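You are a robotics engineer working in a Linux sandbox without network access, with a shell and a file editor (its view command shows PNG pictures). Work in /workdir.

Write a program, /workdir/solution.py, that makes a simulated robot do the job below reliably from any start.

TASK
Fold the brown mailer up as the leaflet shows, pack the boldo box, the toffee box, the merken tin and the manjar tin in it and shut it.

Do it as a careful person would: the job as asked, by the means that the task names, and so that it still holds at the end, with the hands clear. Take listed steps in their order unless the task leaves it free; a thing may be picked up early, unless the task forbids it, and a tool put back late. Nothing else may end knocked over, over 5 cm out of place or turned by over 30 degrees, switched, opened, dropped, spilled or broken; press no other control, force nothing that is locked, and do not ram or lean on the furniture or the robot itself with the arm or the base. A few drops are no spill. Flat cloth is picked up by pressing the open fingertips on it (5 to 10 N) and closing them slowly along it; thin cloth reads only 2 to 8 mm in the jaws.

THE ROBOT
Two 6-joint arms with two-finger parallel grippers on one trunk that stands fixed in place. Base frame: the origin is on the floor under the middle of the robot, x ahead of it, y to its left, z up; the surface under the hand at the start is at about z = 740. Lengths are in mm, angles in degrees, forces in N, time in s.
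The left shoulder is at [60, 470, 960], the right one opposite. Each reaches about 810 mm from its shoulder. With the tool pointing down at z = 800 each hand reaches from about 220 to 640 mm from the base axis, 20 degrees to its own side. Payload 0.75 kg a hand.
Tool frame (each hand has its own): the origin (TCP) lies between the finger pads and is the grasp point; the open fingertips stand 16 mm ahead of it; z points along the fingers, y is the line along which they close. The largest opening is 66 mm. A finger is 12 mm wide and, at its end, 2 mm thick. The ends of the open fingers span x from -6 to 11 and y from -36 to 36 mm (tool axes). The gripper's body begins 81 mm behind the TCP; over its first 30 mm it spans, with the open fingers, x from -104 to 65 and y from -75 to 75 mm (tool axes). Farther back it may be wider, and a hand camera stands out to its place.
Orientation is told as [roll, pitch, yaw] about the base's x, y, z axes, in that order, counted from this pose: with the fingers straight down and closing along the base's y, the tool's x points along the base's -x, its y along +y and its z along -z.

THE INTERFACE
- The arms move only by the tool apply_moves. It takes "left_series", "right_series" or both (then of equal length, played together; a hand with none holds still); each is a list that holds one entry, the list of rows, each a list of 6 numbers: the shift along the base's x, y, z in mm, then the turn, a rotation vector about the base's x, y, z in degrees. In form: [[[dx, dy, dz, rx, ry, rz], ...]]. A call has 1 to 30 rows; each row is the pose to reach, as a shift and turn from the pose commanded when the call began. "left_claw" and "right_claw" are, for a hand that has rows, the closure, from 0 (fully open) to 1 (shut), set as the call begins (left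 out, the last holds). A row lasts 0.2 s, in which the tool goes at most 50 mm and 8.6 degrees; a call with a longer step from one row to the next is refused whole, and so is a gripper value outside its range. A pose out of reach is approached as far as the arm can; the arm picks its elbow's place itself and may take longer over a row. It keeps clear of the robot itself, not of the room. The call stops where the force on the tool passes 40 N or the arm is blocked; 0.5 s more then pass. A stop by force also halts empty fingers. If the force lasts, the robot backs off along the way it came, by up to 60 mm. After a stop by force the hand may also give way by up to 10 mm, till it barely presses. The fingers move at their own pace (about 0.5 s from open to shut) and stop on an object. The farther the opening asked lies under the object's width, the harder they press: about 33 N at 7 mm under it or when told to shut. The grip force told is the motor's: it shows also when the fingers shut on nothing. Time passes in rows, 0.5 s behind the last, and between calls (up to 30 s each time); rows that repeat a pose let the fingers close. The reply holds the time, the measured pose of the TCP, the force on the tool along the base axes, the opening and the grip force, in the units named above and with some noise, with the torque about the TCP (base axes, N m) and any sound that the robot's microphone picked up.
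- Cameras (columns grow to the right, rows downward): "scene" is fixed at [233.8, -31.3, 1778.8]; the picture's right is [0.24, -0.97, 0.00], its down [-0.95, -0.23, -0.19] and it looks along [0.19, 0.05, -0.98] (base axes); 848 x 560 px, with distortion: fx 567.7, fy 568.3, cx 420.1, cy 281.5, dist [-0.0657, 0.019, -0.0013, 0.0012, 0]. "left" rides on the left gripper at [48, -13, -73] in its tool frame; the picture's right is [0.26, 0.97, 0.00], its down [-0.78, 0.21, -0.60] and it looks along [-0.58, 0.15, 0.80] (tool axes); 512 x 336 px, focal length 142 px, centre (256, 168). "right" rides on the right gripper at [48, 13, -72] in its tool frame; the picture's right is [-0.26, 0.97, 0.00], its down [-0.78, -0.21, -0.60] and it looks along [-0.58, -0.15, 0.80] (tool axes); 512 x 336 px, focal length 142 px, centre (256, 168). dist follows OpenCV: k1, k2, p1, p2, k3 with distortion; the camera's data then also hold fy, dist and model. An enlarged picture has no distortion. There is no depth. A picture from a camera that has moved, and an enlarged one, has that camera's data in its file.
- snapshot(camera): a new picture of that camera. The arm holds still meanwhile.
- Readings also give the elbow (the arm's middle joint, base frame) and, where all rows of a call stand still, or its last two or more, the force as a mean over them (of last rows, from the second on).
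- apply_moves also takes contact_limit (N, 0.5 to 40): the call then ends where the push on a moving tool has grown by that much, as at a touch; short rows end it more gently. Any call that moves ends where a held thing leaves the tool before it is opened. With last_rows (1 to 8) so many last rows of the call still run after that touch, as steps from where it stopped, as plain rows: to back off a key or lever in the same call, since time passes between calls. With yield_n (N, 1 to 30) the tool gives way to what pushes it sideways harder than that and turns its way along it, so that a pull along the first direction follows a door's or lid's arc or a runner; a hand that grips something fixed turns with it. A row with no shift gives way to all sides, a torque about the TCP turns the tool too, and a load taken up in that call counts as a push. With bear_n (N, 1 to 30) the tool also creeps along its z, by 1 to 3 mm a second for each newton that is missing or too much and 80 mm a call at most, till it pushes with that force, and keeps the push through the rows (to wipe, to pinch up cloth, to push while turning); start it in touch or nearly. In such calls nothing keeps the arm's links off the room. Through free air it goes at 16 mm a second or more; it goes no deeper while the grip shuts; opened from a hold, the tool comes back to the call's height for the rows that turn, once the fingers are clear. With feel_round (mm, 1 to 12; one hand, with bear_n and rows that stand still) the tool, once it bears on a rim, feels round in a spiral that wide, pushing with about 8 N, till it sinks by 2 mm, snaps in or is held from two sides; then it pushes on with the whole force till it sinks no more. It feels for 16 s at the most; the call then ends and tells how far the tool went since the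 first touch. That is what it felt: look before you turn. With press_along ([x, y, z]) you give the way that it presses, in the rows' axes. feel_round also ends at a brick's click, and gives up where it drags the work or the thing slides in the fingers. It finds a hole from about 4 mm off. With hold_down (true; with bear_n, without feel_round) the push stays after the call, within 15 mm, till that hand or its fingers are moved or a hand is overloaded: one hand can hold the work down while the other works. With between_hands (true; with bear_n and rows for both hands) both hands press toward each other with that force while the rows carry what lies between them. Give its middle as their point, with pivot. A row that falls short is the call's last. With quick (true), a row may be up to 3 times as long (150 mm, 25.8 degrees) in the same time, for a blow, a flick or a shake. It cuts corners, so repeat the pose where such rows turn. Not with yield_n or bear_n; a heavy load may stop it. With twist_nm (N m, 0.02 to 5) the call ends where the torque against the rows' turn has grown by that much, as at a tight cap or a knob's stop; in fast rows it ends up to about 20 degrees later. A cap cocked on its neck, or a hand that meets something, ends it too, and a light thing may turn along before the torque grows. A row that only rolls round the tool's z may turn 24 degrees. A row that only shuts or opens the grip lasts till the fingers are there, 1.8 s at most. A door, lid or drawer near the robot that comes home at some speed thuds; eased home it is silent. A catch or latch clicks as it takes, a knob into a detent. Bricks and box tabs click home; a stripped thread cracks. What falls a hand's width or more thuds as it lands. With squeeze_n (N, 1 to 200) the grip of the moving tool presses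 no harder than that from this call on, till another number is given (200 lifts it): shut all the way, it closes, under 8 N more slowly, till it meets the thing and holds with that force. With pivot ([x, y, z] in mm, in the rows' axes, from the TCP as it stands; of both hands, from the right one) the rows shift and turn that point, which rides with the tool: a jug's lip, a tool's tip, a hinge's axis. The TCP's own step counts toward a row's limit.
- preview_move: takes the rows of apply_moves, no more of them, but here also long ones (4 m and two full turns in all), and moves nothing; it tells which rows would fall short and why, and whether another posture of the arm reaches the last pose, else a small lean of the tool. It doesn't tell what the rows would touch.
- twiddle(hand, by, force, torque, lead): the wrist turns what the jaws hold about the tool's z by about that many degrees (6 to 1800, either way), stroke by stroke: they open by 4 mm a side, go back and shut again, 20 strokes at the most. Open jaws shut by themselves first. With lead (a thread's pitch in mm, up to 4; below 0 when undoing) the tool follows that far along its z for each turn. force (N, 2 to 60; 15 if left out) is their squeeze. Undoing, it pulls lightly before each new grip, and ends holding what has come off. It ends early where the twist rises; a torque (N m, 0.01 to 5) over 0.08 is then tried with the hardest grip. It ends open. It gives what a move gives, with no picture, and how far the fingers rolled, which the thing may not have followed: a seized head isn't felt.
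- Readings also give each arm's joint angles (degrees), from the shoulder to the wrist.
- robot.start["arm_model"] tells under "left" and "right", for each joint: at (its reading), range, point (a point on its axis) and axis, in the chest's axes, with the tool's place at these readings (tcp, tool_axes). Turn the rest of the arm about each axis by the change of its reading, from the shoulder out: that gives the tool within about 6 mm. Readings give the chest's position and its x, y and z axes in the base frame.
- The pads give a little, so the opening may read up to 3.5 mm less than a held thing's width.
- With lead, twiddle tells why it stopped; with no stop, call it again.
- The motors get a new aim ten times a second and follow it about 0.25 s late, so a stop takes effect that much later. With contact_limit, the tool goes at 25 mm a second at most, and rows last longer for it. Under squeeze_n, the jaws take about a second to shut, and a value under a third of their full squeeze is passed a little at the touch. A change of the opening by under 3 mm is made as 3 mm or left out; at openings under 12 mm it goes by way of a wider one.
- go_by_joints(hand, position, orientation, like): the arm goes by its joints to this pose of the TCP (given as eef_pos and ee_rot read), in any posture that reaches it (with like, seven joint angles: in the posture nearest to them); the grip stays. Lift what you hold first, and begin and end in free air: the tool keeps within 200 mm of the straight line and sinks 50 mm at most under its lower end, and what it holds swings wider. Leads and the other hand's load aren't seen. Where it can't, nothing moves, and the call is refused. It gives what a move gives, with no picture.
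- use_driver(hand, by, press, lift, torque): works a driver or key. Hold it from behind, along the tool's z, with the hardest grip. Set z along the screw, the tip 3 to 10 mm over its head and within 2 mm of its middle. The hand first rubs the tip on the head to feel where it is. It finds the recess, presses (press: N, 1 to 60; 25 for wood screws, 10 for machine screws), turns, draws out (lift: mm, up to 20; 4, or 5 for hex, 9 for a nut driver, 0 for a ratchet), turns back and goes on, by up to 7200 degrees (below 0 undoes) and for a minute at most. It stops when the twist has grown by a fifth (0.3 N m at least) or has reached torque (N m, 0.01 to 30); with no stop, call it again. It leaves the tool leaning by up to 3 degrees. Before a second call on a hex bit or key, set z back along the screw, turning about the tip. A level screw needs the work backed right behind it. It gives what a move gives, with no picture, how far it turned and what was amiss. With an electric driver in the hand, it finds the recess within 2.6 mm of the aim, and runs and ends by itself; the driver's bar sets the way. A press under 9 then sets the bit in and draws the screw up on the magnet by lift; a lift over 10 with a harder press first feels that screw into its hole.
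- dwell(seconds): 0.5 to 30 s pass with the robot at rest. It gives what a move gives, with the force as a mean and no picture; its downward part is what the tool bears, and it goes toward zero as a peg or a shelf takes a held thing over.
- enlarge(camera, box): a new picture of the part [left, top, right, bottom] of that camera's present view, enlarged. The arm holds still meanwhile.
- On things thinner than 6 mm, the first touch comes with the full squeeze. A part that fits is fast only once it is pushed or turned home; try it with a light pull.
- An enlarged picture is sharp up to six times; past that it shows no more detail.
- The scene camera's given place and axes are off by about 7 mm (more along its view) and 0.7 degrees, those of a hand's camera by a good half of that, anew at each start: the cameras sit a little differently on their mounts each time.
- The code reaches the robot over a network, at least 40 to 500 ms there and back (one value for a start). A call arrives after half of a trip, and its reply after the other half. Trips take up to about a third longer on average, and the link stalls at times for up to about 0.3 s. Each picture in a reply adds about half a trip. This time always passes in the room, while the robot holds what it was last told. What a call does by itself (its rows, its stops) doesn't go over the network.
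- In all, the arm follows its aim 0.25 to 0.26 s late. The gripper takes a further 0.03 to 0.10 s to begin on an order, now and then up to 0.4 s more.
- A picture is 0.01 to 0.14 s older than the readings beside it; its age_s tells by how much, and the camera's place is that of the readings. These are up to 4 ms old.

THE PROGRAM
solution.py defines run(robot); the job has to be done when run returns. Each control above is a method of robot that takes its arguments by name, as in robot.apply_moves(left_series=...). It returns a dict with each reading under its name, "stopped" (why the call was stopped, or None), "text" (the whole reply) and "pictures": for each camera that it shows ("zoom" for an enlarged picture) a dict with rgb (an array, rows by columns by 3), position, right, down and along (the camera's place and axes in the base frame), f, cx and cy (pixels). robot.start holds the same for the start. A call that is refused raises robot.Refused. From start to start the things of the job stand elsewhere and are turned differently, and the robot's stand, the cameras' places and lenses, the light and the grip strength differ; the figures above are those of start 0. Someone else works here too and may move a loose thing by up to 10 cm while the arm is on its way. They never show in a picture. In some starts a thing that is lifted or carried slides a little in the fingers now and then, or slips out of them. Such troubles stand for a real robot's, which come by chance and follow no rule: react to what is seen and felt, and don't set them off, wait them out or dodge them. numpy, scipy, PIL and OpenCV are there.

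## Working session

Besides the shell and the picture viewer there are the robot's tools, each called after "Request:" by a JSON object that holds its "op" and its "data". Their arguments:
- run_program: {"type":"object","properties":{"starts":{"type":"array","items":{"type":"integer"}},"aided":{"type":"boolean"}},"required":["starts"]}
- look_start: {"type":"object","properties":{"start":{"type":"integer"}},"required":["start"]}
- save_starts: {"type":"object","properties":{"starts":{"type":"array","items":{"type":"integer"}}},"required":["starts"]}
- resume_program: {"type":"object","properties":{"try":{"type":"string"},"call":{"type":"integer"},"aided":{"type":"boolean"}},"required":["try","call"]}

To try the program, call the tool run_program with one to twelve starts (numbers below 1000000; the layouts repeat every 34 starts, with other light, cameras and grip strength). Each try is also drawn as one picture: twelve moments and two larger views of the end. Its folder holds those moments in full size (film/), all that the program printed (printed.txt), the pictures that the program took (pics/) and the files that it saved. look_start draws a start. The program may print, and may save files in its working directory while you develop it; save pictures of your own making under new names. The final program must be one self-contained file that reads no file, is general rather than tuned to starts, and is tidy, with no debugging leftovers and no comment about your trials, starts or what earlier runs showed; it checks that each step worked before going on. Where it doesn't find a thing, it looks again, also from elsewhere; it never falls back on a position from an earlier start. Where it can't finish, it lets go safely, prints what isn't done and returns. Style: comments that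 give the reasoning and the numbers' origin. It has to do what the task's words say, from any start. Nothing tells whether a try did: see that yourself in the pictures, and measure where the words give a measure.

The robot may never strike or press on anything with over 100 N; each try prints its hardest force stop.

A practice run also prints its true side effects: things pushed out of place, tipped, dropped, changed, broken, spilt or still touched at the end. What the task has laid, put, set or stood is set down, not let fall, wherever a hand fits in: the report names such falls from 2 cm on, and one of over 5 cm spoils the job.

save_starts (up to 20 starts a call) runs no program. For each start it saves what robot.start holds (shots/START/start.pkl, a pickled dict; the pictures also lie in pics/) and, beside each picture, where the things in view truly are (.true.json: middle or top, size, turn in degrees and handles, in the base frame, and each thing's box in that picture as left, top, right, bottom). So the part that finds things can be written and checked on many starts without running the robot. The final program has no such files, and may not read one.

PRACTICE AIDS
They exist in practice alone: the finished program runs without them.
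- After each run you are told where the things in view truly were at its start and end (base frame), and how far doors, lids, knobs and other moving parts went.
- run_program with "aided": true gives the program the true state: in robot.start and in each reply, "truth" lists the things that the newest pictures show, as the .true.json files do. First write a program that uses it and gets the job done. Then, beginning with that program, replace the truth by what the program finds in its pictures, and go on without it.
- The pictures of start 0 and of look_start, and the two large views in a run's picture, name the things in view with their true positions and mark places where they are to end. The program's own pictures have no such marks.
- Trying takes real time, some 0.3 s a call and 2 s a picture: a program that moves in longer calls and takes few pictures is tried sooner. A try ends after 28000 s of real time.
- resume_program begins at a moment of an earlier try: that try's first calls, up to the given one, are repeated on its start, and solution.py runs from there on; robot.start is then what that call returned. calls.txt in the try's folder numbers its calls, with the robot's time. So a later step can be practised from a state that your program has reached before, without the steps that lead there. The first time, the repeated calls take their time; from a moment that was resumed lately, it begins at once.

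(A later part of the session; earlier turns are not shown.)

```bash
cd /workdir; cat src/p3_vision.py
```

```text
# ---------------------------------------------------------------- pictures

def redness(rgb):
    """Card is about 0.15 on this scale; the table and the robot are near or under 0."""
    return (rgb[..., 0] - rgb[..., 2]) / (rgb.sum(-1) + 20)


def nudged(pose, x):
    """A camera pose shifted by x[:3] and turned by x[3:] about a point 80 mm ahead of it."""
    place, axes = pose
    pivot, turn = place + 80 * axes[:, 2], rot(x[3:])
    return pivot + turn @ (place - pivot) + x[:3], turn @ axes


class View:
    """A picture, and where its camera was."""

    def __init__(self, picture, pose=None):
        self.rgb = cv2.GaussianBlur(np.float32(picture['rgb']), (0, 0), 0.6)
        self.pose = pose or given_pose(picture)
        self.focal = vec(picture['f'], picture.get('fy', picture['f']))
        self.centre = vec(picture['cx'], picture['cy']) - 0.5
        self.dist = picture.get('dist')

    def pixels(self, points, pose=None):
        place, axes = pose or self.pose
        d = (points - place) @ axes
        p = d[..., :2] / np.maximum(d[..., 2:], 1)
        if self.dist is not None:
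            k1, k2, p1, p2, _ = self.dist
            r2 = (p * p).sum(-1, keepdims=True)
            p = p * (1 + k1 * r2 + k2 * r2 * r2 + 2 * p @ vec(p2, p1)[:, None]) + r2 * vec(p2, p1)
        return self.centre + self.focal * p

    def inside(self, pixels, margin=2):
        return ((pixels > margin) & (pixels < vec(*self.rgb.shape[1::-1]) - 1 - margin)).all(-1)

    def sample(self, image, pixels):
        """The image's values at the pixels (rows by columns by 2); 0 outside it."""
        return cv2.remap(image, np.float32(np.clip(pixels, -9, 9999)), None, cv2.INTER_LINEAR)

    def black_out(self, arm):
        """Blacken what an arm hides; lit from the side, it may be as bright as the table."""
        (place, axes), size = self.pose, self.rgb.shape[1::-1]
        pixels = np.stack(np.meshgrid(*(np.arange(2, n, 4) for n in size)), -1)
        rays = np.dstack([(pixels - self.centre) / self.focal, np.ones(pixels.shape[:2])]) @ axes.T
        self.rgb[cv2.resize(np.uint8(arm.hides(arm.q, place, place + rays)), size) > 0] = 0

    def from_above(self, height, step):
        """The level plane at that height over the table, as a picture of x from 100 to 800 mm
        and y from -620 to 620 mm, with its points."""
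        x, y = np.meshgrid(np.arange(100, 800, step), np.arange(-620, 620, step), indexing='ij')
        points = np.stack([x, y, np.full(x.shape, TABLE + height)], -1)
        return self.sample(self.rgb, self.pixels(points)), points

    def learn_card(self, mailer):
        """Take the card's colour from where it is expected, and mask the robot, which is dark and grey.
        Returns whether enough of the mailer is in view for that."""
        points, inward, _ = mailer.outline(self.pose[0]).transpose(1, 0, 2)
        colours = self.sample(self.rgb, self.pixels(points + 12 * (inward - points))[None])[0]
        colours = colours[colours.sum(1) > 150]
        if len(colours) < 60:
            return False
        self.card = np.median(colours[redness(colours) >= np.median(redness(colours))], 0)
        dark = (self.rgb.sum(2) < 0.5 * self.card.sum()) & (redness(self.rgb) < 0.45 * redness(self.card))
        dark = cv2.morphologyEx(np.uint8(dark), cv2.MORPH_OPEN, np.ones((7, 7)))      # slits are thinner
        self.free = np.float32(1 - cv2.dilate(dark, np.ones((7, 7))))
        self.cardness = np.float32(np.clip(redness(self.rgb) / redness(self.card), 0, 1) - 0.5) * self.free
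        self.coarse = cv2.resize(self.cardness, None, fx=0.25, fy=0.25, interpolation=cv2.INTER_AREA)
        return True

    def covered(self, mailer):
        """How much card, less how much of other things, the mailer's silhouette covers (mm2)."""
        mask = np.zeros(self.coarse.shape, np.uint8)
        for corners in np.split(self.pixels(mailer.corners()), CORNER_SPLITS):
            cv2.fillPoly(mask, [np.int32(2 * corners.clip(-5000, 5000) - 3)], 1, shift=3)
        return 2 * self.coarse[mask > 0].sum() * (4 * np.linalg.norm(vec(380, 0, TABLE) - self.pose[0]) / self.focal[0]) ** 2

    def edged(self, mailer):
        """For each rim point that should show, how clearly an edge lies there (0 to 1)."""
        edges = mailer.outline(self.pose[0])[mailer.shows(self.pose[0])]
        clear = self.across(edges, 1.5)[3]
        return clear.max(1)[~np.isnan(clear).any(1) & self.inside(self.pixels(edges[:, 0]), 6)]

    def across(self, edges, reach, pose=None):
        """Look across edges (as Mailer.outline gives them), reach mm either way. Returns their pixels
        and outward normals, the offsets tried, and how clearly card ends at each (0 to 1; nan if unseen)."""
        pixels, inward, along = self.pixels(edges, pose).transpose(1, 0, 2)
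        along = (along - pixels) / (np.linalg.norm(along - pixels, axis=1, keepdims=True) + 1e-9)
        normals = along[:, ::-1] * (1, -1)
        normals *= np.sign((normals * (pixels - inward)).sum(1, keepdims=True))
        reach = max(2.5, reach * self.focal[0] / np.median(np.linalg.norm(edges[:, 0] - self.pose[0], axis=1)))
        spacing = max(0.5, reach / 10)
        offsets = spacing * np.arange(-round(reach / spacing) - 3, round(reach / spacing) + 4)
        line = pixels[:, None] + offsets[:, None] * normals[:, None]
        colours = sum(self.sample(self.rgb, line + k * spacing * along[:, None]) for k in (-2, 0, 2)) / 3
        near, far = colours[:, 1:-5] + colours[:, 2:-4], colours[:, 4:-2] + colours[:, 5:-1]
        change = (near - far) / (near + far).sum(2, keepdims=True).clip(400)
        contrast = np.hypot(2 * change.sum(2), 8 * (change[..., 0] - change[..., 2]))
        is_card = np.clip(2.5 * redness(colours[:, :-6]) / max(0.05, redness(self.card)) - 0.6, 0, 1)
        seen = self.sample(self.free, line[:, 3:-3]) > 0.9
        return pixels, normals, offsets[3:-3], np.where(seen, is_card * contrast / (contrast + 0.25), np.nan)

    def match(self, thing, reach, pose):
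        """The thing's rim points whose edge is found, the pixels where, and the edges' normals."""
        edges = thing.outline(pose[0])
        chosen = np.flatnonzero(thing.shows(pose[0]) & self.inside(self.pixels(edges[:, 0], pose)))
        if not len(chosen):
            return chosen, np.zeros((0, 2)), np.zeros((0, 2))
        pixels, normals, offsets, clear = self.across(edges[chosen], reach, pose)
        clear, rows = np.nan_to_num(clear), np.arange(len(chosen))
        best = np.argmax(clear * (1 - 0.4 * (offsets / offsets[-1]) ** 2), 1).clip(1, len(offsets) - 2)
        before, peak, after = (clear[rows, best + k] for k in (-1, 0, 1))
        offset = offsets[best] + (offsets[1] - offsets[0]) * (after - before) / (2 * (2 * peak - before - after) + 1e-6)
        found = (peak > 0.2) & (peak >= np.maximum(before, after)) & (np.minimum(before, after) > 0)
        return chosen[found], (pixels + offset[:, None] * normals)[found], normals[found]


def fit(views, model, x, prior, spread, reaches):
    """Fit x so that the edges of model(x), a thing and the views' camera poses, lie on those in the
    views, looking less far from round to round. Returns x, its spread and the count of edges met."""
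    for reach in reaches:
        thing, poses = model(x)
        matches = [view.match(thing, reach, pose) for view, pose in zip(views, poses)]

        def misses(x):
            thing, poses = model(x)
            return np.concatenate([((view.pixels(thing.outline(pose[0])[chosen, 0], pose) - pixels) * normals).sum(1)
                                   for view, pose, (chosen, pixels, normals) in zip(views, poses, matches)])

        x, left = refine(misses, x, prior, spread, (max(0.7, 0.3 * reach),) * 2)
    return x, left, int((np.abs(misses(x)) < 1).sum())


def place_camera(view, blank, doubt):
    """The view's camera pose from the flat blank's outline, and the count of edges met. A coarse
    search over turns of up to doubt degrees comes first."""
    if not view.learn_card(blank):
        return view.pose, 0
    points, inward, _ = blank.outline(view.pose[0])[blank.shows(view.pose[0])].transpose(1, 0, 2)
    band = np.array([points + k * (inward - points) for k in (12, 5, -5, -12)])
    x = np.zeros(6)
    for size in (doubt, doubt / 3):
        tries = [x + np.r_[0, 0, 0, view.pose[1] @ vec(a, b, c) * size / 4]
                 for a in range(-4, 5) for b in range(-4, 5) for c in (-3, 0, 3)]
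        x = max(tries, key=lambda x: vec(1, 1, -1, -1) @ view.sample(view.cardness, view.pixels(band, nudged(view.pose, x))).sum(1))
    x, _, count = fit([view], lambda x: (blank, [nudged(view.pose, x)]), x, np.zeros(6),
                      doubt * vec(1.5, 1.5, 1.5, 0.6, 0.6, 0.6), (12, 8, 5, 3, 2))
    return nudged(view.pose, x), count


def find_blank(view):
    """The flat blank in a view of the table, or None: its shape is tried at all places and turns
    on the parts of the table's plane that are redder than the table, then its outline is fitted."""
    rgb, points = view.from_above(CARD, 4)
    middle = np.s_[25:115, 50:-50]
    lit = rgb.sum(2) > 0.5 * np.percentile(rgb[middle].sum(2), 70)       # the dark robot may hide card or table
    if lit[middle].mean() < 0.1:
        return None
    table, card = np.percentile(redness(rgb[middle][lit[middle]]), (20, 88))      # the blank covers 30% of the middle
    red = np.clip((redness(rgb) - table) / max(card - table, 0.1) - 0.6, -0.3, 0.3)
    shape = np.float32(PANEL_MAP[2::4, 2::4] >= 0)
    shape = shape - cv2.dilate(shape, np.ones((9, 9))) / 2       # card inside, none in a border round it
    image = cv2.copyMakeBorder(np.float32(red * lit), 75, 75, 75, 75, cv2.BORDER_CONSTANT, value=0)
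    best = (-np.inf,)
    for yaw in range(-180, 180, 3):
        turned = cv2.warpAffine(shape, cv2.getRotationMatrix2D((74.5, 74.5), yaw, 1), shape.shape)
        _, score, _, (column, row) = cv2.minMaxLoc(cv2.matchTemplate(image, turned, cv2.TM_CCORR)[:-1, :-1])
        best = max(best, (score, row, column, yaw))
    (place, axes), start = view.pose, np.r_[points[best[1], best[2], :2], best[3], 0]

    def model(x):       # the camera's distance is the least sure of its data
        return Mailer((*x[:2], TABLE), x[2]), [(place + x[3] * axes[:, 2], axes)]

    if best[0] <= 0 or not view.learn_card(model(start)[0]):
        return None
    x, _, count = fit([view], model, start, start, vec(20, 20, 5, 20), (12, 12, 8, 5, 3))
    blank, (view.pose,) = model(x)
    return blank if count > 60 else None


def read_mailer(views, before, expected):
    """The mailer in the views, and the share of its rim that is found there. The search begins both
    from how it was before and from the folds that are expected now. Silhouettes place it roughly,
    edges decide between folds that cover the same, and a fit of all the edges finishes."""
    def covered(m):
        return sum(view.covered(m) for view in views)

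    def clearest(tries):
        areas = np.array([covered(m) for m in tries])
        close = [(area / 60 + sum((view.edged(m) - 0.3).sum() for view in views), k)
                 for k, (m, area) in enumerate(zip(tries, areas)) if area > areas.max() - 900]
        return tries[max(close)[1]]

    def slid(m, steps):
        for step in steps:
            m = max([m.moved(*shift) for shift in np.r_[np.zeros((1, 3)), np.eye(3), -np.eye(3)] * step * (1, 1, 0.4)], key=covered)
        return m

    def swung(m, name, step):
        return [m] + [m.but({name: angle}) for angle in range(0, {'lid': 93, 'tuck': 117}.get(name, 150), step)]

    def searched(m):
        m = slid(m, (24, 24, 12, 12, 12, 6, 6, 6, 3, 3, 3))
        for name in loose:
            m = max(swung(m, name, 5), key=lambda k: covered(k) - 3 * abs(k.folds[name] - m.folds[name]))
        return slid(m, (6, 3, 3, 1.5, 1.5, 1.5))

    # The strip over the inner wall is too narrow to tell its two creases apart. An upright lid is easily bent.
    loose = [name for name in expected if 'inner' not in name]
    if before.folds['back'] > 60 and 'lid' not in loose:
        loose.append('lid')
    starts = [before.but(expected)] + [before] * bool(expected)
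    if expected.get('lid', 0) > HALF_SHUT['lid']:
        starts.append(before.but(HALF_SHUT))
    m = clearest([searched(m) for m in starts])
    for name in loose:
        m = clearest(swung(m, name, 4))

    def model(x):
        return Mailer((*x[:2], TABLE), x[2], dict(zip(m.folds, x[3:]))), [nudged(view.pose, d) for view, d in zip(views, x[3 + len(m.folds):].reshape(-1, 6))]

    # The calibrated cameras are good to about 0.7 mm and 0.1 degrees.
    x = np.r_[m.origin[:2], m.yaw, list(m.folds.values()), np.zeros(6 * len(views))]
    spread = np.r_[5, 5, 2, [1 if 'inner' in name else 5 if name in expected else 3 for name in m.folds], ([0.7] * 3 + [0.1] * 3) * len(views)]
    m, poses = model(fit(views, model, x, x, spread, (6, 4, 2.5, 2))[0])
    for view, pose in zip(views, poses):
        view.pose = pose
    return m, np.mean(np.concatenate([view.edged(m) for view in views]) > 0.25)


def colours(view, card):
    """For each good, the pixels that have its colour, and under 'tins' those of either tin. The card's
    colour in the same camera takes the cast out; 1.23, 1.02, 0.75 is the card against the grey table."""
    rgb = view.rgb / card * (1.23, 1.02, 0.75)
    r, g, b = (rgb / (rgb.sum(2, keepdims=True) + 0.12)).transpose(2, 0, 1)
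    warm, green = r - b, g - (r + b) / 2
    # Overexposure turns the yellow paler and greener.
    red, yellow = (warm > 0.12) & (green < -0.045), (warm > np.maximum(0.12, 0.24 - 1.3 * green)) & (green > 0.02)
    return {'toffee box': warm < -0.11, 'boldo box': (green > 0.055) & (warm < 0.12), 'manjar tin': yellow,
            'merken tin': red, 'tins': red | yellow | (warm > 0.25)}


def areas_inside(view, mailer, card):
    """How much of each good's colour (mm2) shows over the box's floor, at the height of the goods' tops."""
    u, v = np.meshgrid(np.arange(-FRONT, FRONT), np.arange(-WING, WING))
    pixels = view.pixels(mailer.at(0, 0, 30) + np.stack([u, v, 0 * u], -1) @ rot(Z, mailer.yaw).T)
    return {name: view.sample(np.float32(mask), pixels).sum() for name, mask in colours(view, card).items()}


def coloured_patches(view, name, card):
    """The pixels of each patch that has the good's colour."""
    masks = colours(view, card)
    own, red = masks[name], masks['merken tin']
    mask = masks['tins'] if 'tin' in name else own      # the red tin has a golden rim
    mask = cv2.morphologyEx(np.uint8(mask), cv2.MORPH_OPEN, np.ones((2, 2)))
    for bridge in (5, 10):      # a white label, up to 15 mm wide, parts the colour
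        gap = 2 * int(view.focal[0] / (view.pose[0][2] - TABLE - 30) * bridge) + 1
        count, labels, sizes, _ = cv2.connectedComponentsWithStats(cv2.dilate(mask, np.ones((gap, gap))))
        for label in np.argsort(-sizes[1:, 4])[:12] + 1:
            patch = (labels == label) & (mask > 0)
            if patch.sum() > 40 and own[patch].mean() > 0.3 and (name != 'manjar tin' or red[patch].mean() < 0.15):
                yield cv2.convexHull(cv2.findNonZero(np.uint8(patch)))[:, 0] - 0.5


def outline_misses(view, good, patch):
    """By how many pixels the good's picture reaches farther than the patch, in 24 directions. A standing
    tin's side is often too dark to show its colour, so a miss within the side counts for less."""
    angles = np.radians(np.arange(0, 360, 15))
    directions = np.array([np.cos(angles), np.sin(angles)])
    reach = view.pixels(good.points()) @ directions - (patch @ directions).max(0)
    whole = reach.max(0)
    return 0.6 * np.clip(0, reach[1::2].max(0), whole) + 0.4 * whole if good.round else whole


def find_good(view, name, card):
    """The good on the table whose outline best fits a patch of its colour, and its mean miss in mm (5 at most)."""
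    best = (None, 5.0)
    place, axes = view.pose
    for patch in coloured_patches(view, name, card):
        ray = axes @ np.r_[((patch.min(0) + patch.max(0)) / 2 - view.centre) / view.focal, 1]
        depth = (TABLE + 15 - place[2]) / min(ray[2], -1e-3)
        spot, noise = (place + depth * ray)[:2], view.focal[0] / depth
        if not (150 < spot[0] < 800 and abs(spot[1]) < 600):
            continue
        for order in ((0, 1, 2), (0, 2, 1)):
            def good(x):
                return Good(name, (*x[:2], TABLE + GOODS[name][order[2]] / 2), x[2], order)

            def misses(x):
                return outline_misses(view, good(x), patch) / noise

            x = min((np.r_[spot, yaw] for yaw in range(0, 180, 15)), key=lambda x: np.abs(misses(x)).sum())
            x = refine(misses, x, x, vec(30, 30, 20), (10, 5, 2, 1.5))[0]
            miss = np.abs(misses(x)).clip(0, 8).mean() + 0.8 * (order[2] != 2)       # tumbling is the rarer case
            best = min(best, (good(x), miss), key=lambda found: found[1])
    return best
```

```bash
cd /workdir; cat src/p4_eyes.py; grep -n -i "stop" runs/103_start1025/calls.txt | head; grep -n -i "stop" runs/103_start1046/calls.txt | head; head -5 runs/103_start1025/calls.txt | cut -c1-300
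```

```text
class Eyes:
    """The three cameras, and what is learned about them on the flat blank."""

    def __init__(self, rig):
        self.rig = rig
        pictures = rig.robot.start['pictures']
        self.lens = {camera: dict(picture, rgb=np.zeros_like(picture['rgb'])) for camera, picture in pictures.items()}
        self.seat = {hand: rig.arm[hand].seat(pictures[hand]) for hand in HANDS}
        self.scene = given_pose(pictures['scene'])
        self.card = {}          # the card's colour in each camera
        self.packed = []        # the goods last seen in the box

    def pose(self, camera):
        if camera == 'scene':
            return self.scene
        return self.rig.arm[camera].camera(self.rig.arm[camera].q, self.seat[camera])

    def picture(self, camera, points):
        if points is not None:
            whole = View(self.lens[camera], self.pose(camera))
            pixels, size = whole.pixels(points), vec(*whole.rgb.shape[1::-1])
            box = np.r_[(pixels.min(0) - 12).clip(0, size), (pixels.max(0) + 12).clip(0, size)].astype(int)
            if min(box[2:] - box[:2]) > 30:
                return self.rig.take(self.rig.robot.enlarge(camera=camera, box=box.tolist()))['pictures']['zoom']
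        return self.rig.take(self.rig.robot.snapshot(camera=camera))['pictures'][camera]

    def view(self, camera, points=None):
        """A new picture, enlarged on the points if there are any."""
        view = View(self.picture(camera, points), self.pose(camera))
        for arm in self.rig.arm.values() if camera == 'scene' else ():
            view.black_out(arm)
        return view

    def calibrate(self, hand, blank, poses):
        """Show the blank to the hand's camera from the poses, and fit the arm's corrections."""
        arm, shots = self.rig.arm[hand], []
        for tip, R, flipped in poses:
            self.rig.travel(hand, tip, R, flipped)
            shots.append((self.view(hand), arm.q))
        self.rig.park(hand)
        self.fit_arm(hand, blank, shots)

    def fit_arm(self, hand, blank, shots):
        """A picture may be misread while its pose is unsure. So each is read again from the pose that
        all the others give it, and the reading that meets the most edges counts."""
        arm, seat, sights, counts = self.rig.arm[hand], self.seat[hand], {}, {}
        first, earlier = hand not in self.card, arm.fix
        if first:       # a picture is read from up to 25 mm off; a slanting scene camera may err by twice that
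            shifts = [vec(x, y, 0) for x in (0, -30, 30) for y in (0, -30, 30)]
            arm.move_foot(-max(shifts, key=lambda d: sum(place_camera(view, blank.moved(*d), 8)[1] for view, _ in shots)))
        for again, doubt in enumerate((8, 4, 2) if first else (2, 2)):
            for k, (view, q) in enumerate(shots):
                if again and len(sights) > 1:
                    arm.calibrate([sight for j, sight in sights.items() if j != k])
                view.pose = arm.camera(q, seat)
                pose, count = place_camera(view, blank, doubt)
                if count > max(90, 0.95 * counts.get(k, 0)):
                    sights[k], counts[k] = (q, seat, pose), count
        if len(sights) < max(2, len(shots) / 2) or np.median(arm.calibrate(list(sights.values()))) > 3:
            arm.correct(earlier)
            raise Failed(f'the {hand} camera does not see the blank where it should lie')
        self.card[hand] = np.median([shots[k][0].card for k in sights], 0)

    def place_scene(self, blank):
        """Correct the scene camera's pose on the blank."""
        view = self.view('scene', blank.outline(self.scene[0])[:, 0])
        pose, count = place_camera(view, blank, 2)
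        if count > 90:
            self.scene = pose

    def measure(self, cameras, before, expected):
        """The mailer as the cameras see it now. Where it has moved, the enlarged pictures may have
        cut it off, so new ones are taken."""
        for _ in range(4):
            around = np.vstack([before.corners(), before.but(expected).corners()])
            views = {camera: self.view(camera, around) for camera in cameras}
            views = {camera: view for camera, view in views.items() if view.learn_card(before)}
            if not views:
                continue
            found, share = read_mailer(list(views.values()), before, expected)
            if share > 0.7 and np.linalg.norm(found.origin - before.origin) < 20:
                # The smallest top shows 750 mm2 of its colour; the red tin's rim adds up to 450 of yellow.
                areas = [areas_inside(view, found, self.card[camera]) for camera, view in views.items()]
                self.packed = [name for name in GOODS if np.median([area[name] for area in areas]) > 500]
                return found
            before = found
        raise Failed('the mailer is not seen clearly')

    def good(self, camera, name):
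        found, miss = find_good(self.view(camera), name, self.card[camera])
        return found if miss < 3.5 else None
1 2.1 s go_by_joints
2 4.6 s go_by_joints
3 4.8 s snapshot
4 7.2 s go_by_joints
5 8.8 s go_by_joints
```

Request:
{"op": "run_program", "data": {"starts": [1043,1044,1045,1047,1048,1049,1050,1051,1052,1053,1024,1031]}}

```text
start 1043: the program ran to its end; ended at 1881 s after 888 calls; force stops 0; side effects: none; picture: runs/104_start1043/film.png
truly, at the start (base frame, mm): brown mailer middle [358.0, -11.0, 741.0], turned -96.0 degrees; boldo box middle [606.0, 305.0, 755.0], turned 84.0 degrees; brown mailer inside top [362.0, -12.0, 743.0], turned -96.0 degrees; toffee box middle [384.0, 352.0, 751.0], turned 166.0 degrees; merken tin middle [440.0, -312.0, 755.0], turned -35.0 degrees; manjar tin middle [524.0, -247.0, 755.0], turned -176.0 degrees; brown mailer right outer wall middle [343.0, -143.0, 741.0], turned to -0.0 degrees (shut 90.0, open 0.0); brown mailer right wall top middle [340.0, -176.0, 741.0], turned to 0.0 degrees (shut 90.0, open 0.0); brown mailer right front ear middle [260.0, -126.0, 741.0], turned to -0.0 degrees (shut 90.0, open 0.0); brown mailer right inner wall middle [336.0, -208.0, 741.0], turned to 0.0 degrees (shut 90.0, open 0.0); brown mailer left front ear middle [287.0, 122.0, 741.0], turned to -0.0 degrees (shut 90.0, open 0.0); brown mailer left wall top middle [376.0, 154.0, 741.0], turned to 0.0 degrees (shut 90.0, open 0.0); brown mailer left outer wall middle [372.0, 121.0, 741.0], turned to -0.0 degrees (shut 90.0, open 0.0); brown mailer left inner wall middle [379.0, 186.0, 741.0], turned to 0.0 degrees (shut 90.0, open 0.0); brown mailer right back ear middle [428.0,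 -145.0, 741.0], turned to 0.0 degrees (shut 90.0, open 0.0); brown mailer front wall middle [272.0, -2.0, 741.0], turned to 0.0 degrees (shut 90.0, open 0.0)
truly, at the end (base frame, mm): brown mailer middle [385.0, 6.0, 741.0], turned -84.0 degrees; boldo box middle [386.0, 24.0, 758.0], turned 4.0 degrees; brown mailer left wall top middle [374.0, 106.0, 801.0], turned to 83.1 degrees (shut 90.0, open 0.0); brown mailer right wall top middle [395.0, -93.0, 801.0], turned to 81.2 degrees (shut 90.0, open 0.0); brown mailer left lid wing middle [375.0, 98.0, 777.0], turned to 90.7 degrees (shut 90.0, open 0.0); brown mailer left outer wall middle [373.0, 109.0, 771.0], turned to 89.6 degrees (shut 90.0, open 0.0); brown mailer left inner wall middle [374.0, 102.0, 772.0], turned to 96.2 degrees (shut 90.0, open 0.0); brown mailer left front ear middle [342.0, 103.0, 770.0], turned to 89.5 degrees (shut 90.0, open 0.0); brown mailer right lid wing middle [395.0, -85.0, 776.0], turned to 89.6 degrees (shut 90.0, open 0.0); brown mailer right outer wall middle [396.0, -96.0, 771.0], turned to 89.6 degrees (shut 90.0, open 0.0); brown mailer right front ear middle [364.0, -97.0, 770.0], turned to 89.5 degrees (shut 90.0, open 0.0); brown mailer right inner wall middle [395.0, -89.0, 773.0], turned to 98.0 degrees (shut 90.0, open 0.0); brown mailer lid middle [385.0, 6.0, 798.0], turned to 91.1 degrees (shut 90.0, open 0.0); brown mailer back wall middle [440.0, 13.0, 771.0], turned to 91.3 degrees (shut 90.0, open 0.0); brown mailer front wall middle [328.0, 0.0, 771.0], turned to 89.1 degrees (shut 90.0, open 0.0); brown mailer tuck flap middle [331.0, 1.0, 770.0], turned to 88.4 degrees (shut 90.0, open 0.0)
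truly, parts that move: brown mailer right outer wall turns from 90 (shut) to 0 (open) degrees: -0 at the start, -0 to 90 on the way, 89.6 at the end; brown mailer right wall top turns from 90 (shut) to 0 (open) degrees: 0 at the start, -0.3 to 131.4 on the way, 81.2 at the end; brown mailer right front ear turns from 90 (shut) to 0 (open) degrees: -0 at the start, -1.2 to 133.4 on the way, 89.5 at the end; brown mailer right inner wall turns from 90 (shut) to 0 (open) degrees: 0 at the start, -0.1 to 106.8 on the way, 98 at the end; brown mailer left front ear turns from 90 (shut) to 0 (open) degrees: -0 at the start, -0.9 to 131.5 on the way, 89.5 at the end; brown mailer left wall top turns from 90 (shut) to 0 (open) degrees: 0 at the start, -0.5 to 134 on the way, 83.1 at the end; brown mailer left outer wall turns from 90 (shut) to 0 (open) degrees: -0 at the start, -0.5 to 90 on the way, 89.6 at the end; brown mailer left inner wall turns from 90 (shut) to 0 (open) degrees: 0 at the start, -0.2 to 108.2 on the way, 96.2 at the end
The mailer is folded, packed and shut.

start 1044: the program ran to its end; ended at 1966 s after 887 calls; force stops 0; side effects: none; picture: runs/104_start1044/film.png
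truly, at the start (base frame, mm): brown mailer middle [285.0, 55.0, 741.0], turned -95.0 degrees; boldo box middle [410.0, 296.0, 755.0], turned -17.0 degrees; brown mailer inside top [289.0, 54.0, 743.0], turned -95.0 degrees; toffee box middle [626.0, 300.0, 751.0], turned -101.0 degrees; merken tin middle [410.0, -136.0, 755.0], turned 73.0 degrees; manjar tin middle [459.0, -279.0, 755.0], turned -92.0 degrees; brown mailer right outer wall middle [274.0, -78.0, 741.0], turned to -0.0 degrees (shut 90.0, open 0.0); brown mailer right wall top middle [271.0, -111.0, 741.0], turned to 0.0 degrees (shut 90.0, open 0.0); brown mailer right inner wall middle [268.0, -143.0, 741.0], turned to 0.0 degrees (shut 90.0, open 0.0); brown mailer right back ear middle [359.0, -77.0, 741.0], turned to 0.0 degrees (shut 90.0, open 0.0); brown mailer right front ear middle [190.0, -63.0, 741.0], turned to -0.0 degrees (shut 90.0, open 0.0); brown mailer left back ear middle [380.0, 172.0, 741.0], turned to 0.0 degrees (shut 90.0, open 0.0); brown mailer left wall top middle [299.0, 220.0, 741.0], turned to 0.0 degrees (shut 90.0, open 0.0); brown mailer left outer wall middle [296.0, 187.0, 741.0], turned to -0.0 degrees (shut 90.0, open 0.0); brown mailer left inner wall middle [302.0, 252.0, 741.0], turned to 0.0 degrees (shut 90.0, open 0.0); brown mailer left lid wing middle [465.0, 154.0, 741.0], turned to 0.0 degrees (shut 90.0, open 0.0)
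truly, at the end (base frame, mm): brown mailer middle [404.0, 4.0, 741.0], turned -86.0 degrees; boldo box middle [403.0, 21.0, 758.0], turned -178.0 degrees; brown mailer left wall top middle [398.0, 104.0, 801.0], turned to 83.4 degrees (shut 90.0, open 0.0); brown mailer right wall top middle [411.0, -96.0, 801.0], turned to 82.3 degrees (shut 90.0, open 0.0); brown mailer left lid wing middle [399.0, 96.0, 777.0], turned to 89.3 degrees (shut 90.0, open 0.0); brown mailer left outer wall middle [398.0, 107.0, 771.0], turned to 89.6 degrees (shut 90.0, open 0.0); brown mailer left inner wall middle [398.0, 100.0, 772.0], turned to 95.9 degrees (shut 90.0, open 0.0); brown mailer right outer wall middle [411.0, -100.0, 771.0], turned to 89.6 degrees (shut 90.0, open 0.0); brown mailer right front ear middle [379.0, -98.0, 770.0], turned to 89.5 degrees (shut 90.0, open 0.0); brown mailer right lid wing middle [411.0, -87.0, 777.0], turned to 93.4 degrees (shut 90.0, open 0.0); brown mailer left front ear middle [366.0, 101.0, 770.0], turned to 89.5 degrees (shut 90.0, open 0.0); brown mailer right inner wall middle [411.0, -93.0, 772.0], turned to 96.9 degrees (shut 90.0, open 0.0); brown mailer lid middle [405.0, 4.0, 798.0], turned to 91.1 degrees (shut 90.0, open 0.0); brown mailer front wall middle [348.0, 0.0, 771.0], turned to 89.1 degrees (shut 90.0, open 0.0); brown mailer tuck flap middle [351.0, 0.0, 770.0], turned to 88.4 degrees (shut 90.0, open 0.0); brown mailer back wall middle [460.0, 7.0, 771.0], turned to 91.3 degrees (shut 90.0, open 0.0)
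truly, parts that move: brown mailer right outer wall turns from 90 (shut) to 0 (open) degrees: -0 at the start, -0 to 90 on the way, 89.6 at the end; brown mailer right wall top turns from 90 (shut) to 0 (open) degrees: 0 at the start, -0.3 to 135.3 on the way, 82.3 at the end; brown mailer right inner wall turns from 90 (shut) to 0 (open) degrees: 0 at the start, -0.4 to 107 on the way, 96.9 at the end; brown mailer right back ear turns from 90 (shut) to 0 (open) degrees: 0 at the start, -1.2 to 138.1 on the way, 89.5 at the end; brown mailer right front ear turns from 90 (shut) to 0 (open) degrees: -0 at the start, -1.3 to 135.4 on the way, 89.5 at the end; brown mailer left back ear turns from 90 (shut) to 0 (open) degrees: 0 at the start, -1.3 to 138.7 on the way, 89.5 at the end; brown mailer left wall top turns from 90 (shut) to 0 (open) degrees: 0 at the start, -0.4 to 136.3 on the way, 83.4 at the end; brown mailer left outer wall turns from 90 (shut) to 0 (open) degrees: -0 at the start, -0.6 to 90 on the way, 89.6 at the end
The mailer is folded, packed and shut.

start 1045: the program ran to its end; ended at 1666 s after 827 calls; force stops 0; side effects: none; picture: runs/104_start1045/film.png
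truly, at the start (base frame, mm): brown mailer middle [284.0, -40.0, 741.0], turned -96.0 degrees; boldo box middle [346.0, 418.0, 755.0], turned -79.0 degrees; brown mailer inside top [288.0, -40.0, 743.0], turned -96.0 degrees; toffee box middle [502.0, 173.0, 751.0], turned -97.0 degrees; merken tin middle [400.0, -322.0, 755.0], turned 79.0 degrees; manjar tin middle [491.0, -224.0, 755.0], turned -26.0 degrees; brown mailer right back ear middle [355.0, -173.0, 741.0], turned to 0.0 degrees (shut 90.0, open 0.0); brown mailer right lid wing middle [443.0, -170.0, 741.0], turned to 0.0 degrees (shut 90.0, open 0.0); brown mailer right outer wall middle [270.0, -172.0, 741.0], turned to -0.0 degrees (shut 90.0, open 0.0); brown mailer right wall top middle [267.0, -205.0, 741.0], turned to 0.0 degrees (shut 90.0, open 0.0); brown mailer right inner wall middle [264.0, -237.0, 741.0], turned to 0.0 degrees (shut 90.0, open 0.0); brown mailer back wall middle [369.0, -49.0, 741.0], turned to -0.0 degrees (shut 90.0, open 0.0); brown mailer lid middle [453.0, -57.0, 741.0], turned to -0.0 degrees (shut 90.0, open 0.0); brown mailer left wall top middle [300.0, 125.0, 741.0], turned to 0.0 degrees (shut 90.0, open 0.0); brown mailer left inner wall middle [304.0, 157.0, 741.0], turned to 0.0 degrees (shut 90.0, open 0.0); brown mailer left outer wall middle [297.0, 92.0, 741.0], turned to -0.0 degrees (shut 90.0, open 0.0)
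truly, at the end (base frame, mm): brown mailer middle [397.0, 4.0, 741.0], turned -86.0 degrees; boldo box middle [397.0, 18.0, 758.0], turned -177.0 degrees; brown mailer left wall top middle [389.0, 104.0, 801.0], turned to 84.9 degrees (shut 90.0, open 0.0); brown mailer right wall top middle [404.0, -96.0, 801.0], turned to 82.7 degrees (shut 90.0, open 0.0); brown mailer left lid wing middle [390.0, 96.0, 777.0], turned to 91.0 degrees (shut 90.0, open 0.0); brown mailer left outer wall middle [389.0, 108.0, 771.0], turned to 89.5 degrees (shut 90.0, open 0.0); brown mailer left inner wall middle [389.0, 100.0, 772.0], turned to 94.3 degrees (shut 90.0, open 0.0); brown mailer right lid wing middle [404.0, -87.0, 776.0], turned to 91.4 degrees (shut 90.0, open 0.0); brown mailer left front ear middle [357.0, 102.0, 770.0], turned to 89.5 degrees (shut 90.0, open 0.0); brown mailer right outer wall middle [405.0, -99.0, 771.0], turned to 89.6 degrees (shut 90.0, open 0.0); brown mailer right front ear middle [372.0, -98.0, 770.0], turned to 89.5 degrees (shut 90.0, open 0.0); brown mailer right inner wall middle [404.0, -92.0, 772.0], turned to 96.5 degrees (shut 90.0, open 0.0); brown mailer lid middle [397.0, 4.0, 798.0], turned to 91.1 degrees (shut 90.0, open 0.0); brown mailer front wall middle [340.0, 0.0, 771.0], turned to 89.1 degrees (shut 90.0, open 0.0); brown mailer tuck flap middle [343.0, 0.0, 770.0], turned to 88.4 degrees (shut 90.0, open 0.0); brown mailer back wall middle [452.0, 9.0, 771.0], turned to 91.3 degrees (shut 90.0, open 0.0)
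truly, parts that move: brown mailer right back ear turns from 90 (shut) to 0 (open) degrees: 0 at the start, -1.2 to 137.8 on the way, 89.5 at the end; brown mailer right lid wing turns from 90 (shut) to 0 (open) degrees: 0 at the start, 0 to 152.7 on the way, 91.4 at the end; brown mailer right outer wall turns from 90 (shut) to 0 (open) degrees: -0 at the start, -0 to 89.9 on the way, 89.6 at the end; brown mailer right wall top turns from 90 (shut) to 0 (open) degrees: 0 at the start, -0.3 to 135.3 on the way, 82.7 at the end; brown mailer right inner wall turns from 90 (shut) to 0 (open) degrees: 0 at the start, 0 to 109.2 on the way, 96.5 at the end; brown mailer back wall turns from 90 (shut) to 0 (open) degrees: -0 at the start, -0 to 137 on the way, 91.3 at the end; brown mailer lid turns from 90 (shut) to 0 (open) degrees: -0 at the start, -0.7 to 91.1 on the way, 91.1 at the end; brown mailer left wall top turns from 90 (shut) to 0 (open) degrees: 0 at the start, -0.3 to 137.3 on the way, 84.9 at the end
The mailer is folded, packed and shut.

start 1047: the program ran to its end; ended at 1999 s after 841 calls; force stops 0; side effects: none; picture: runs/104_start1047/film.png
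truly, at the start (base frame, mm): brown mailer middle [233.0, 42.0, 741.0], turned -88.0 degrees; boldo box middle [526.0, 301.0, 755.0], turned -150.0 degrees; brown mailer inside top [237.0, 42.0, 743.0], turned -88.0 degrees; toffee box middle [397.0, 347.0, 751.0], turned 1.0 degrees; merken tin middle [406.0, -156.0, 755.0], turned 93.0 degrees; manjar tin middle [557.0, -126.0, 755.0], turned -8.0 degrees; brown mailer left lid wing middle [401.0, 160.0, 741.0], turned to 0.0 degrees (shut 90.0, open 0.0); brown mailer right back ear middle [321.0, -81.0, 741.0], turned to 0.0 degrees (shut 90.0, open 0.0); brown mailer right lid wing middle [408.0, -67.0, 741.0], turned to 0.0 degrees (shut 90.0, open 0.0); brown mailer left back ear middle [315.0, 169.0, 741.0], turned to 0.0 degrees (shut 90.0, open 0.0); brown mailer back wall middle [320.0, 44.0, 741.0], turned to -0.0 degrees (shut 90.0, open 0.0); brown mailer right outer wall middle [237.0, -91.0, 741.0], turned to -0.0 degrees (shut 90.0, open 0.0); brown mailer lid middle [404.0, 46.0, 741.0], turned to -0.0 degrees (shut 90.0, open 0.0); brown mailer right wall top middle [238.0, -124.0, 741.0], turned to 0.0 degrees (shut 90.0, open 0.0); brown mailer right inner wall middle [239.0, -156.0, 741.0], turned to 0.0 degrees (shut 90.0, open 0.0); brown mailer left inner wall middle [228.0, 240.0, 741.0], turned to 0.0 degrees (shut 90.0, open 0.0)
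truly, at the end (base frame, mm): brown mailer middle [397.0, 0.0, 741.0], turned -87.0 degrees; boldo box middle [397.0, 16.0, 758.0], turned -177.0 degrees; brown mailer right wall top middle [402.0, -100.0, 801.0], turned to 82.0 degrees (shut 90.0, open 0.0); brown mailer left wall top middle [392.0, 100.0, 801.0], turned to 83.3 degrees (shut 90.0, open 0.0); brown mailer right lid wing middle [402.0, -92.0, 776.0], turned to 90.4 degrees (shut 90.0, open 0.0); brown mailer right outer wall middle [402.0, -104.0, 771.0], turned to 89.6 degrees (shut 90.0, open 0.0); brown mailer right front ear middle [370.0, -102.0, 770.0], turned to 89.5 degrees (shut 90.0, open 0.0); brown mailer left lid wing middle [393.0, 91.0, 777.0], turned to 91.5 degrees (shut 90.0, open 0.0); brown mailer right inner wall middle [402.0, -96.0, 772.0], turned to 97.3 degrees (shut 90.0, open 0.0); brown mailer left outer wall middle [392.0, 103.0, 771.0], turned to 89.6 degrees (shut 90.0, open 0.0); brown mailer left inner wall middle [392.0, 96.0, 772.0], turned to 95.9 degrees (shut 90.0, open 0.0); brown mailer left front ear middle [360.0, 98.0, 770.0], turned to 89.5 degrees (shut 90.0, open 0.0); brown mailer lid middle [397.0, 0.0, 798.0], turned to 91.1 degrees (shut 90.0, open 0.0); brown mailer front wall middle [340.0, -3.0, 771.0], turned to 89.1 degrees (shut 90.0, open 0.0); brown mailer tuck flap middle [343.0, -3.0, 770.0], turned to 88.4 degrees (shut 90.0, open 0.0); brown mailer back wall middle [453.0, 3.0, 771.0], turned to 91.3 degrees (shut 90.0, open 0.0)
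truly, parts that move: brown mailer left lid wing turns from 90 (shut) to 0 (open) degrees: 0 at the start, 0 to 153 on the way, 91.5 at the end; brown mailer right back ear turns from 90 (shut) to 0 (open) degrees: 0 at the start, -1.2 to 135.9 on the way, 89.5 at the end; brown mailer right lid wing turns from 90 (shut) to 0 (open) degrees: 0 at the start, 0 to 151.2 on the way, 90.4 at the end; brown mailer left back ear turns from 90 (shut) to 0 (open) degrees: 0 at the start, -0.9 to 137.6 on the way, 89.5 at the end; brown mailer back wall turns from 90 (shut) to 0 (open) degrees: -0 at the start, -0 to 136.7 on the way, 91.3 at the end; brown mailer right outer wall turns from 90 (shut) to 0 (open) degrees: -0 at the start, -0 to 89.9 on the way, 89.6 at the end; brown mailer lid turns from 90 (shut) to 0 (open) degrees: -0 at the start, -1.6 to 91.1 on the way, 91.1 at the end; brown mailer right wall top turns from 90 (shut) to 0 (open) degrees: 0 at the start, -0.3 to 134.9 on the way, 82 at the end
The mailer is folded, packed and shut.

start 1048: the program ran to its end; ended at 1856 s after 833 calls; force stops 0; side effects: none; picture: runs/104_start1048/film.png
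truly, at the start (base frame, mm): brown mailer middle [332.0, 83.0, 741.0], turned -79.0 degrees; boldo box middle [467.0, 410.0, 755.0], turned 126.0 degrees; brown mailer inside top [336.0, 84.0, 743.0], turned -79.0 degrees; toffee box middle [468.0, 322.0, 751.0], turned -8.0 degrees; merken tin middle [422.0, -382.0, 755.0], turned -134.0 degrees; manjar tin middle [646.0, -150.0, 755.0], turned -68.0 degrees; brown mailer right inner wall middle [369.0, -111.0, 741.0], turned to 0.0 degrees (shut 90.0, open 0.0); brown mailer right wall top middle [363.0, -80.0, 741.0], turned to 0.0 degrees (shut 90.0, open 0.0); brown mailer right outer wall middle [357.0, -47.0, 741.0], turned to -0.0 degrees (shut 90.0, open 0.0); brown mailer right front ear middle [272.0, -55.0, 741.0], turned to -0.0 degrees (shut 90.0, open 0.0); brown mailer right back ear middle [439.0, -23.0, 741.0], turned to 0.0 degrees (shut 90.0, open 0.0); brown mailer left lid wing middle [479.0, 227.0, 741.0], turned to 0.0 degrees (shut 90.0, open 0.0); brown mailer left back ear middle [392.0, 222.0, 741.0], turned to 0.0 degrees (shut 90.0, open 0.0); brown mailer left inner wall middle [295.0, 278.0, 741.0], turned to 0.0 degrees (shut 90.0, open 0.0); brown mailer left wall top middle [301.0, 246.0, 741.0], turned to 0.0 degrees (shut 90.0, open 0.0); brown mailer front wall middle [248.0, 67.0, 741.0], turned to 0.0 degrees (shut 90.0, open 0.0)
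truly, at the end (base frame, mm): brown mailer middle [396.0, -9.0, 741.0], turned -83.0 degrees; boldo box middle [395.0, 8.0, 758.0], turned 5.0 degrees; brown mailer right wall top middle [408.0, -109.0, 801.0], turned to 81.3 degrees (shut 90.0, open 0.0); brown mailer left wall top middle [384.0, 90.0, 801.0], turned to 84.1 degrees (shut 90.0, open 0.0); brown mailer right lid wing middle [407.0, -100.0, 776.0], turned to 91.9 degrees (shut 90.0, open 0.0); brown mailer right front ear middle [376.0, -112.0, 770.0], turned to 89.5 degrees (shut 90.0, open 0.0); brown mailer right outer wall middle [408.0, -112.0, 771.0], turned to 89.6 degrees (shut 90.0, open 0.0); brown mailer right inner wall middle [407.0, -105.0, 773.0], turned to 97.9 degrees (shut 90.0, open 0.0); brown mailer left outer wall middle [384.0, 94.0, 771.0], turned to 89.6 degrees (shut 90.0, open 0.0); brown mailer left lid wing middle [385.0, 81.0, 777.0], turned to 92.5 degrees (shut 90.0, open 0.0); brown mailer left inner wall middle [384.0, 86.0, 772.0], turned to 95.2 degrees (shut 90.0, open 0.0); brown mailer left front ear middle [352.0, 86.0, 770.0], turned to 89.5 degrees (shut 90.0, open 0.0); brown mailer lid middle [396.0, -9.0, 798.0], turned to 91.1 degrees (shut 90.0, open 0.0); brown mailer front wall middle [339.0, -16.0, 771.0], turned to 89.1 degrees (shut 90.0, open 0.0); brown mailer tuck flap middle [342.0, -16.0, 770.0], turned to 88.5 degrees (shut 90.0, open 0.0); brown mailer back wall middle [451.0, -3.0, 771.0], turned to 91.3 degrees (shut 90.0, open 0.0)
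truly, parts that move: brown mailer right inner wall turns from 90 (shut) to 0 (open) degrees: 0 at the start, -0.2 to 106.9 on the way, 97.9 at the end; brown mailer right wall top turns from 90 (shut) to 0 (open) degrees: 0 at the start, -0.3 to 136.5 on the way, 81.3 at the end; brown mailer right outer wall turns from 90 (shut) to 0 (open) degrees: -0 at the start, -0 to 89.9 on the way, 89.6 at the end; brown mailer right front ear turns from 90 (shut) to 0 (open) degrees: -0 at the start, -1.3 to 134.4 on the way, 89.5 at the end; brown mailer right back ear turns from 90 (shut) to 0 (open) degrees: 0 at the start, -1.2 to 135.8 on the way, 89.5 at the end; brown mailer left lid wing turns from 90 (shut) to 0 (open) degrees: 0 at the start, 0 to 154.7 on the way, 92.5 at the end; brown mailer left back ear turns from 90 (shut) to 0 (open) degrees: 0 at the start, -1.4 to 133.8 on the way, 89.5 at the end; brown mailer left inner wall turns from 90 (shut) to 0 (open) degrees: 0 at the start, 0 to 108.3 on the way, 95.2 at the end
The mailer is folded, packed and shut.

start 1049: the program ran to its end; ended at 1663 s after 806 calls; force stops 0; side effects: none; picture: runs/104_start1049/film.png
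truly, at the start (base frame, mm): brown mailer middle [333.0, 8.0, 741.0], turned -118.0 degrees; boldo box middle [367.0, 314.0, 755.0], turned 50.0 degrees; brown mailer inside top [337.0, 6.0, 743.0], turned -118.0 degrees; toffee box middle [540.0, 295.0, 751.0], turned 151.0 degrees; merken tin middle [611.0, -229.0, 755.0], turned -169.0 degrees; manjar tin middle [433.0, -289.0, 755.0], turned 75.0 degrees; brown mailer left outer wall middle [395.0, 126.0, 741.0], turned to -0.0 degrees (shut 90.0, open 0.0); brown mailer left wall top middle [411.0, 155.0, 741.0], turned to 0.0 degrees (shut 90.0, open 0.0); brown mailer right back ear middle [349.0, -142.0, 741.0], turned to 0.0 degrees (shut 90.0, open 0.0); brown mailer right lid wing middle [431.0, -173.0, 741.0], turned to 0.0 degrees (shut 90.0, open 0.0); brown mailer left inner wall middle [426.0, 183.0, 741.0], turned to 0.0 degrees (shut 90.0, open 0.0); brown mailer left front ear middle [317.0, 158.0, 741.0], turned to -0.0 degrees (shut 90.0, open 0.0); brown mailer left back ear middle [466.0, 79.0, 741.0], turned to 0.0 degrees (shut 90.0, open 0.0); brown mailer back wall middle [409.0, -32.0, 741.0], turned to -0.0 degrees (shut 90.0, open 0.0); brown mailer lid middle [484.0, -72.0, 741.0], turned to -0.0 degrees (shut 90.0, open 0.0); brown mailer right outer wall middle [271.0, -109.0, 741.0], turned to -0.0 degrees (shut 90.0, open 0.0)
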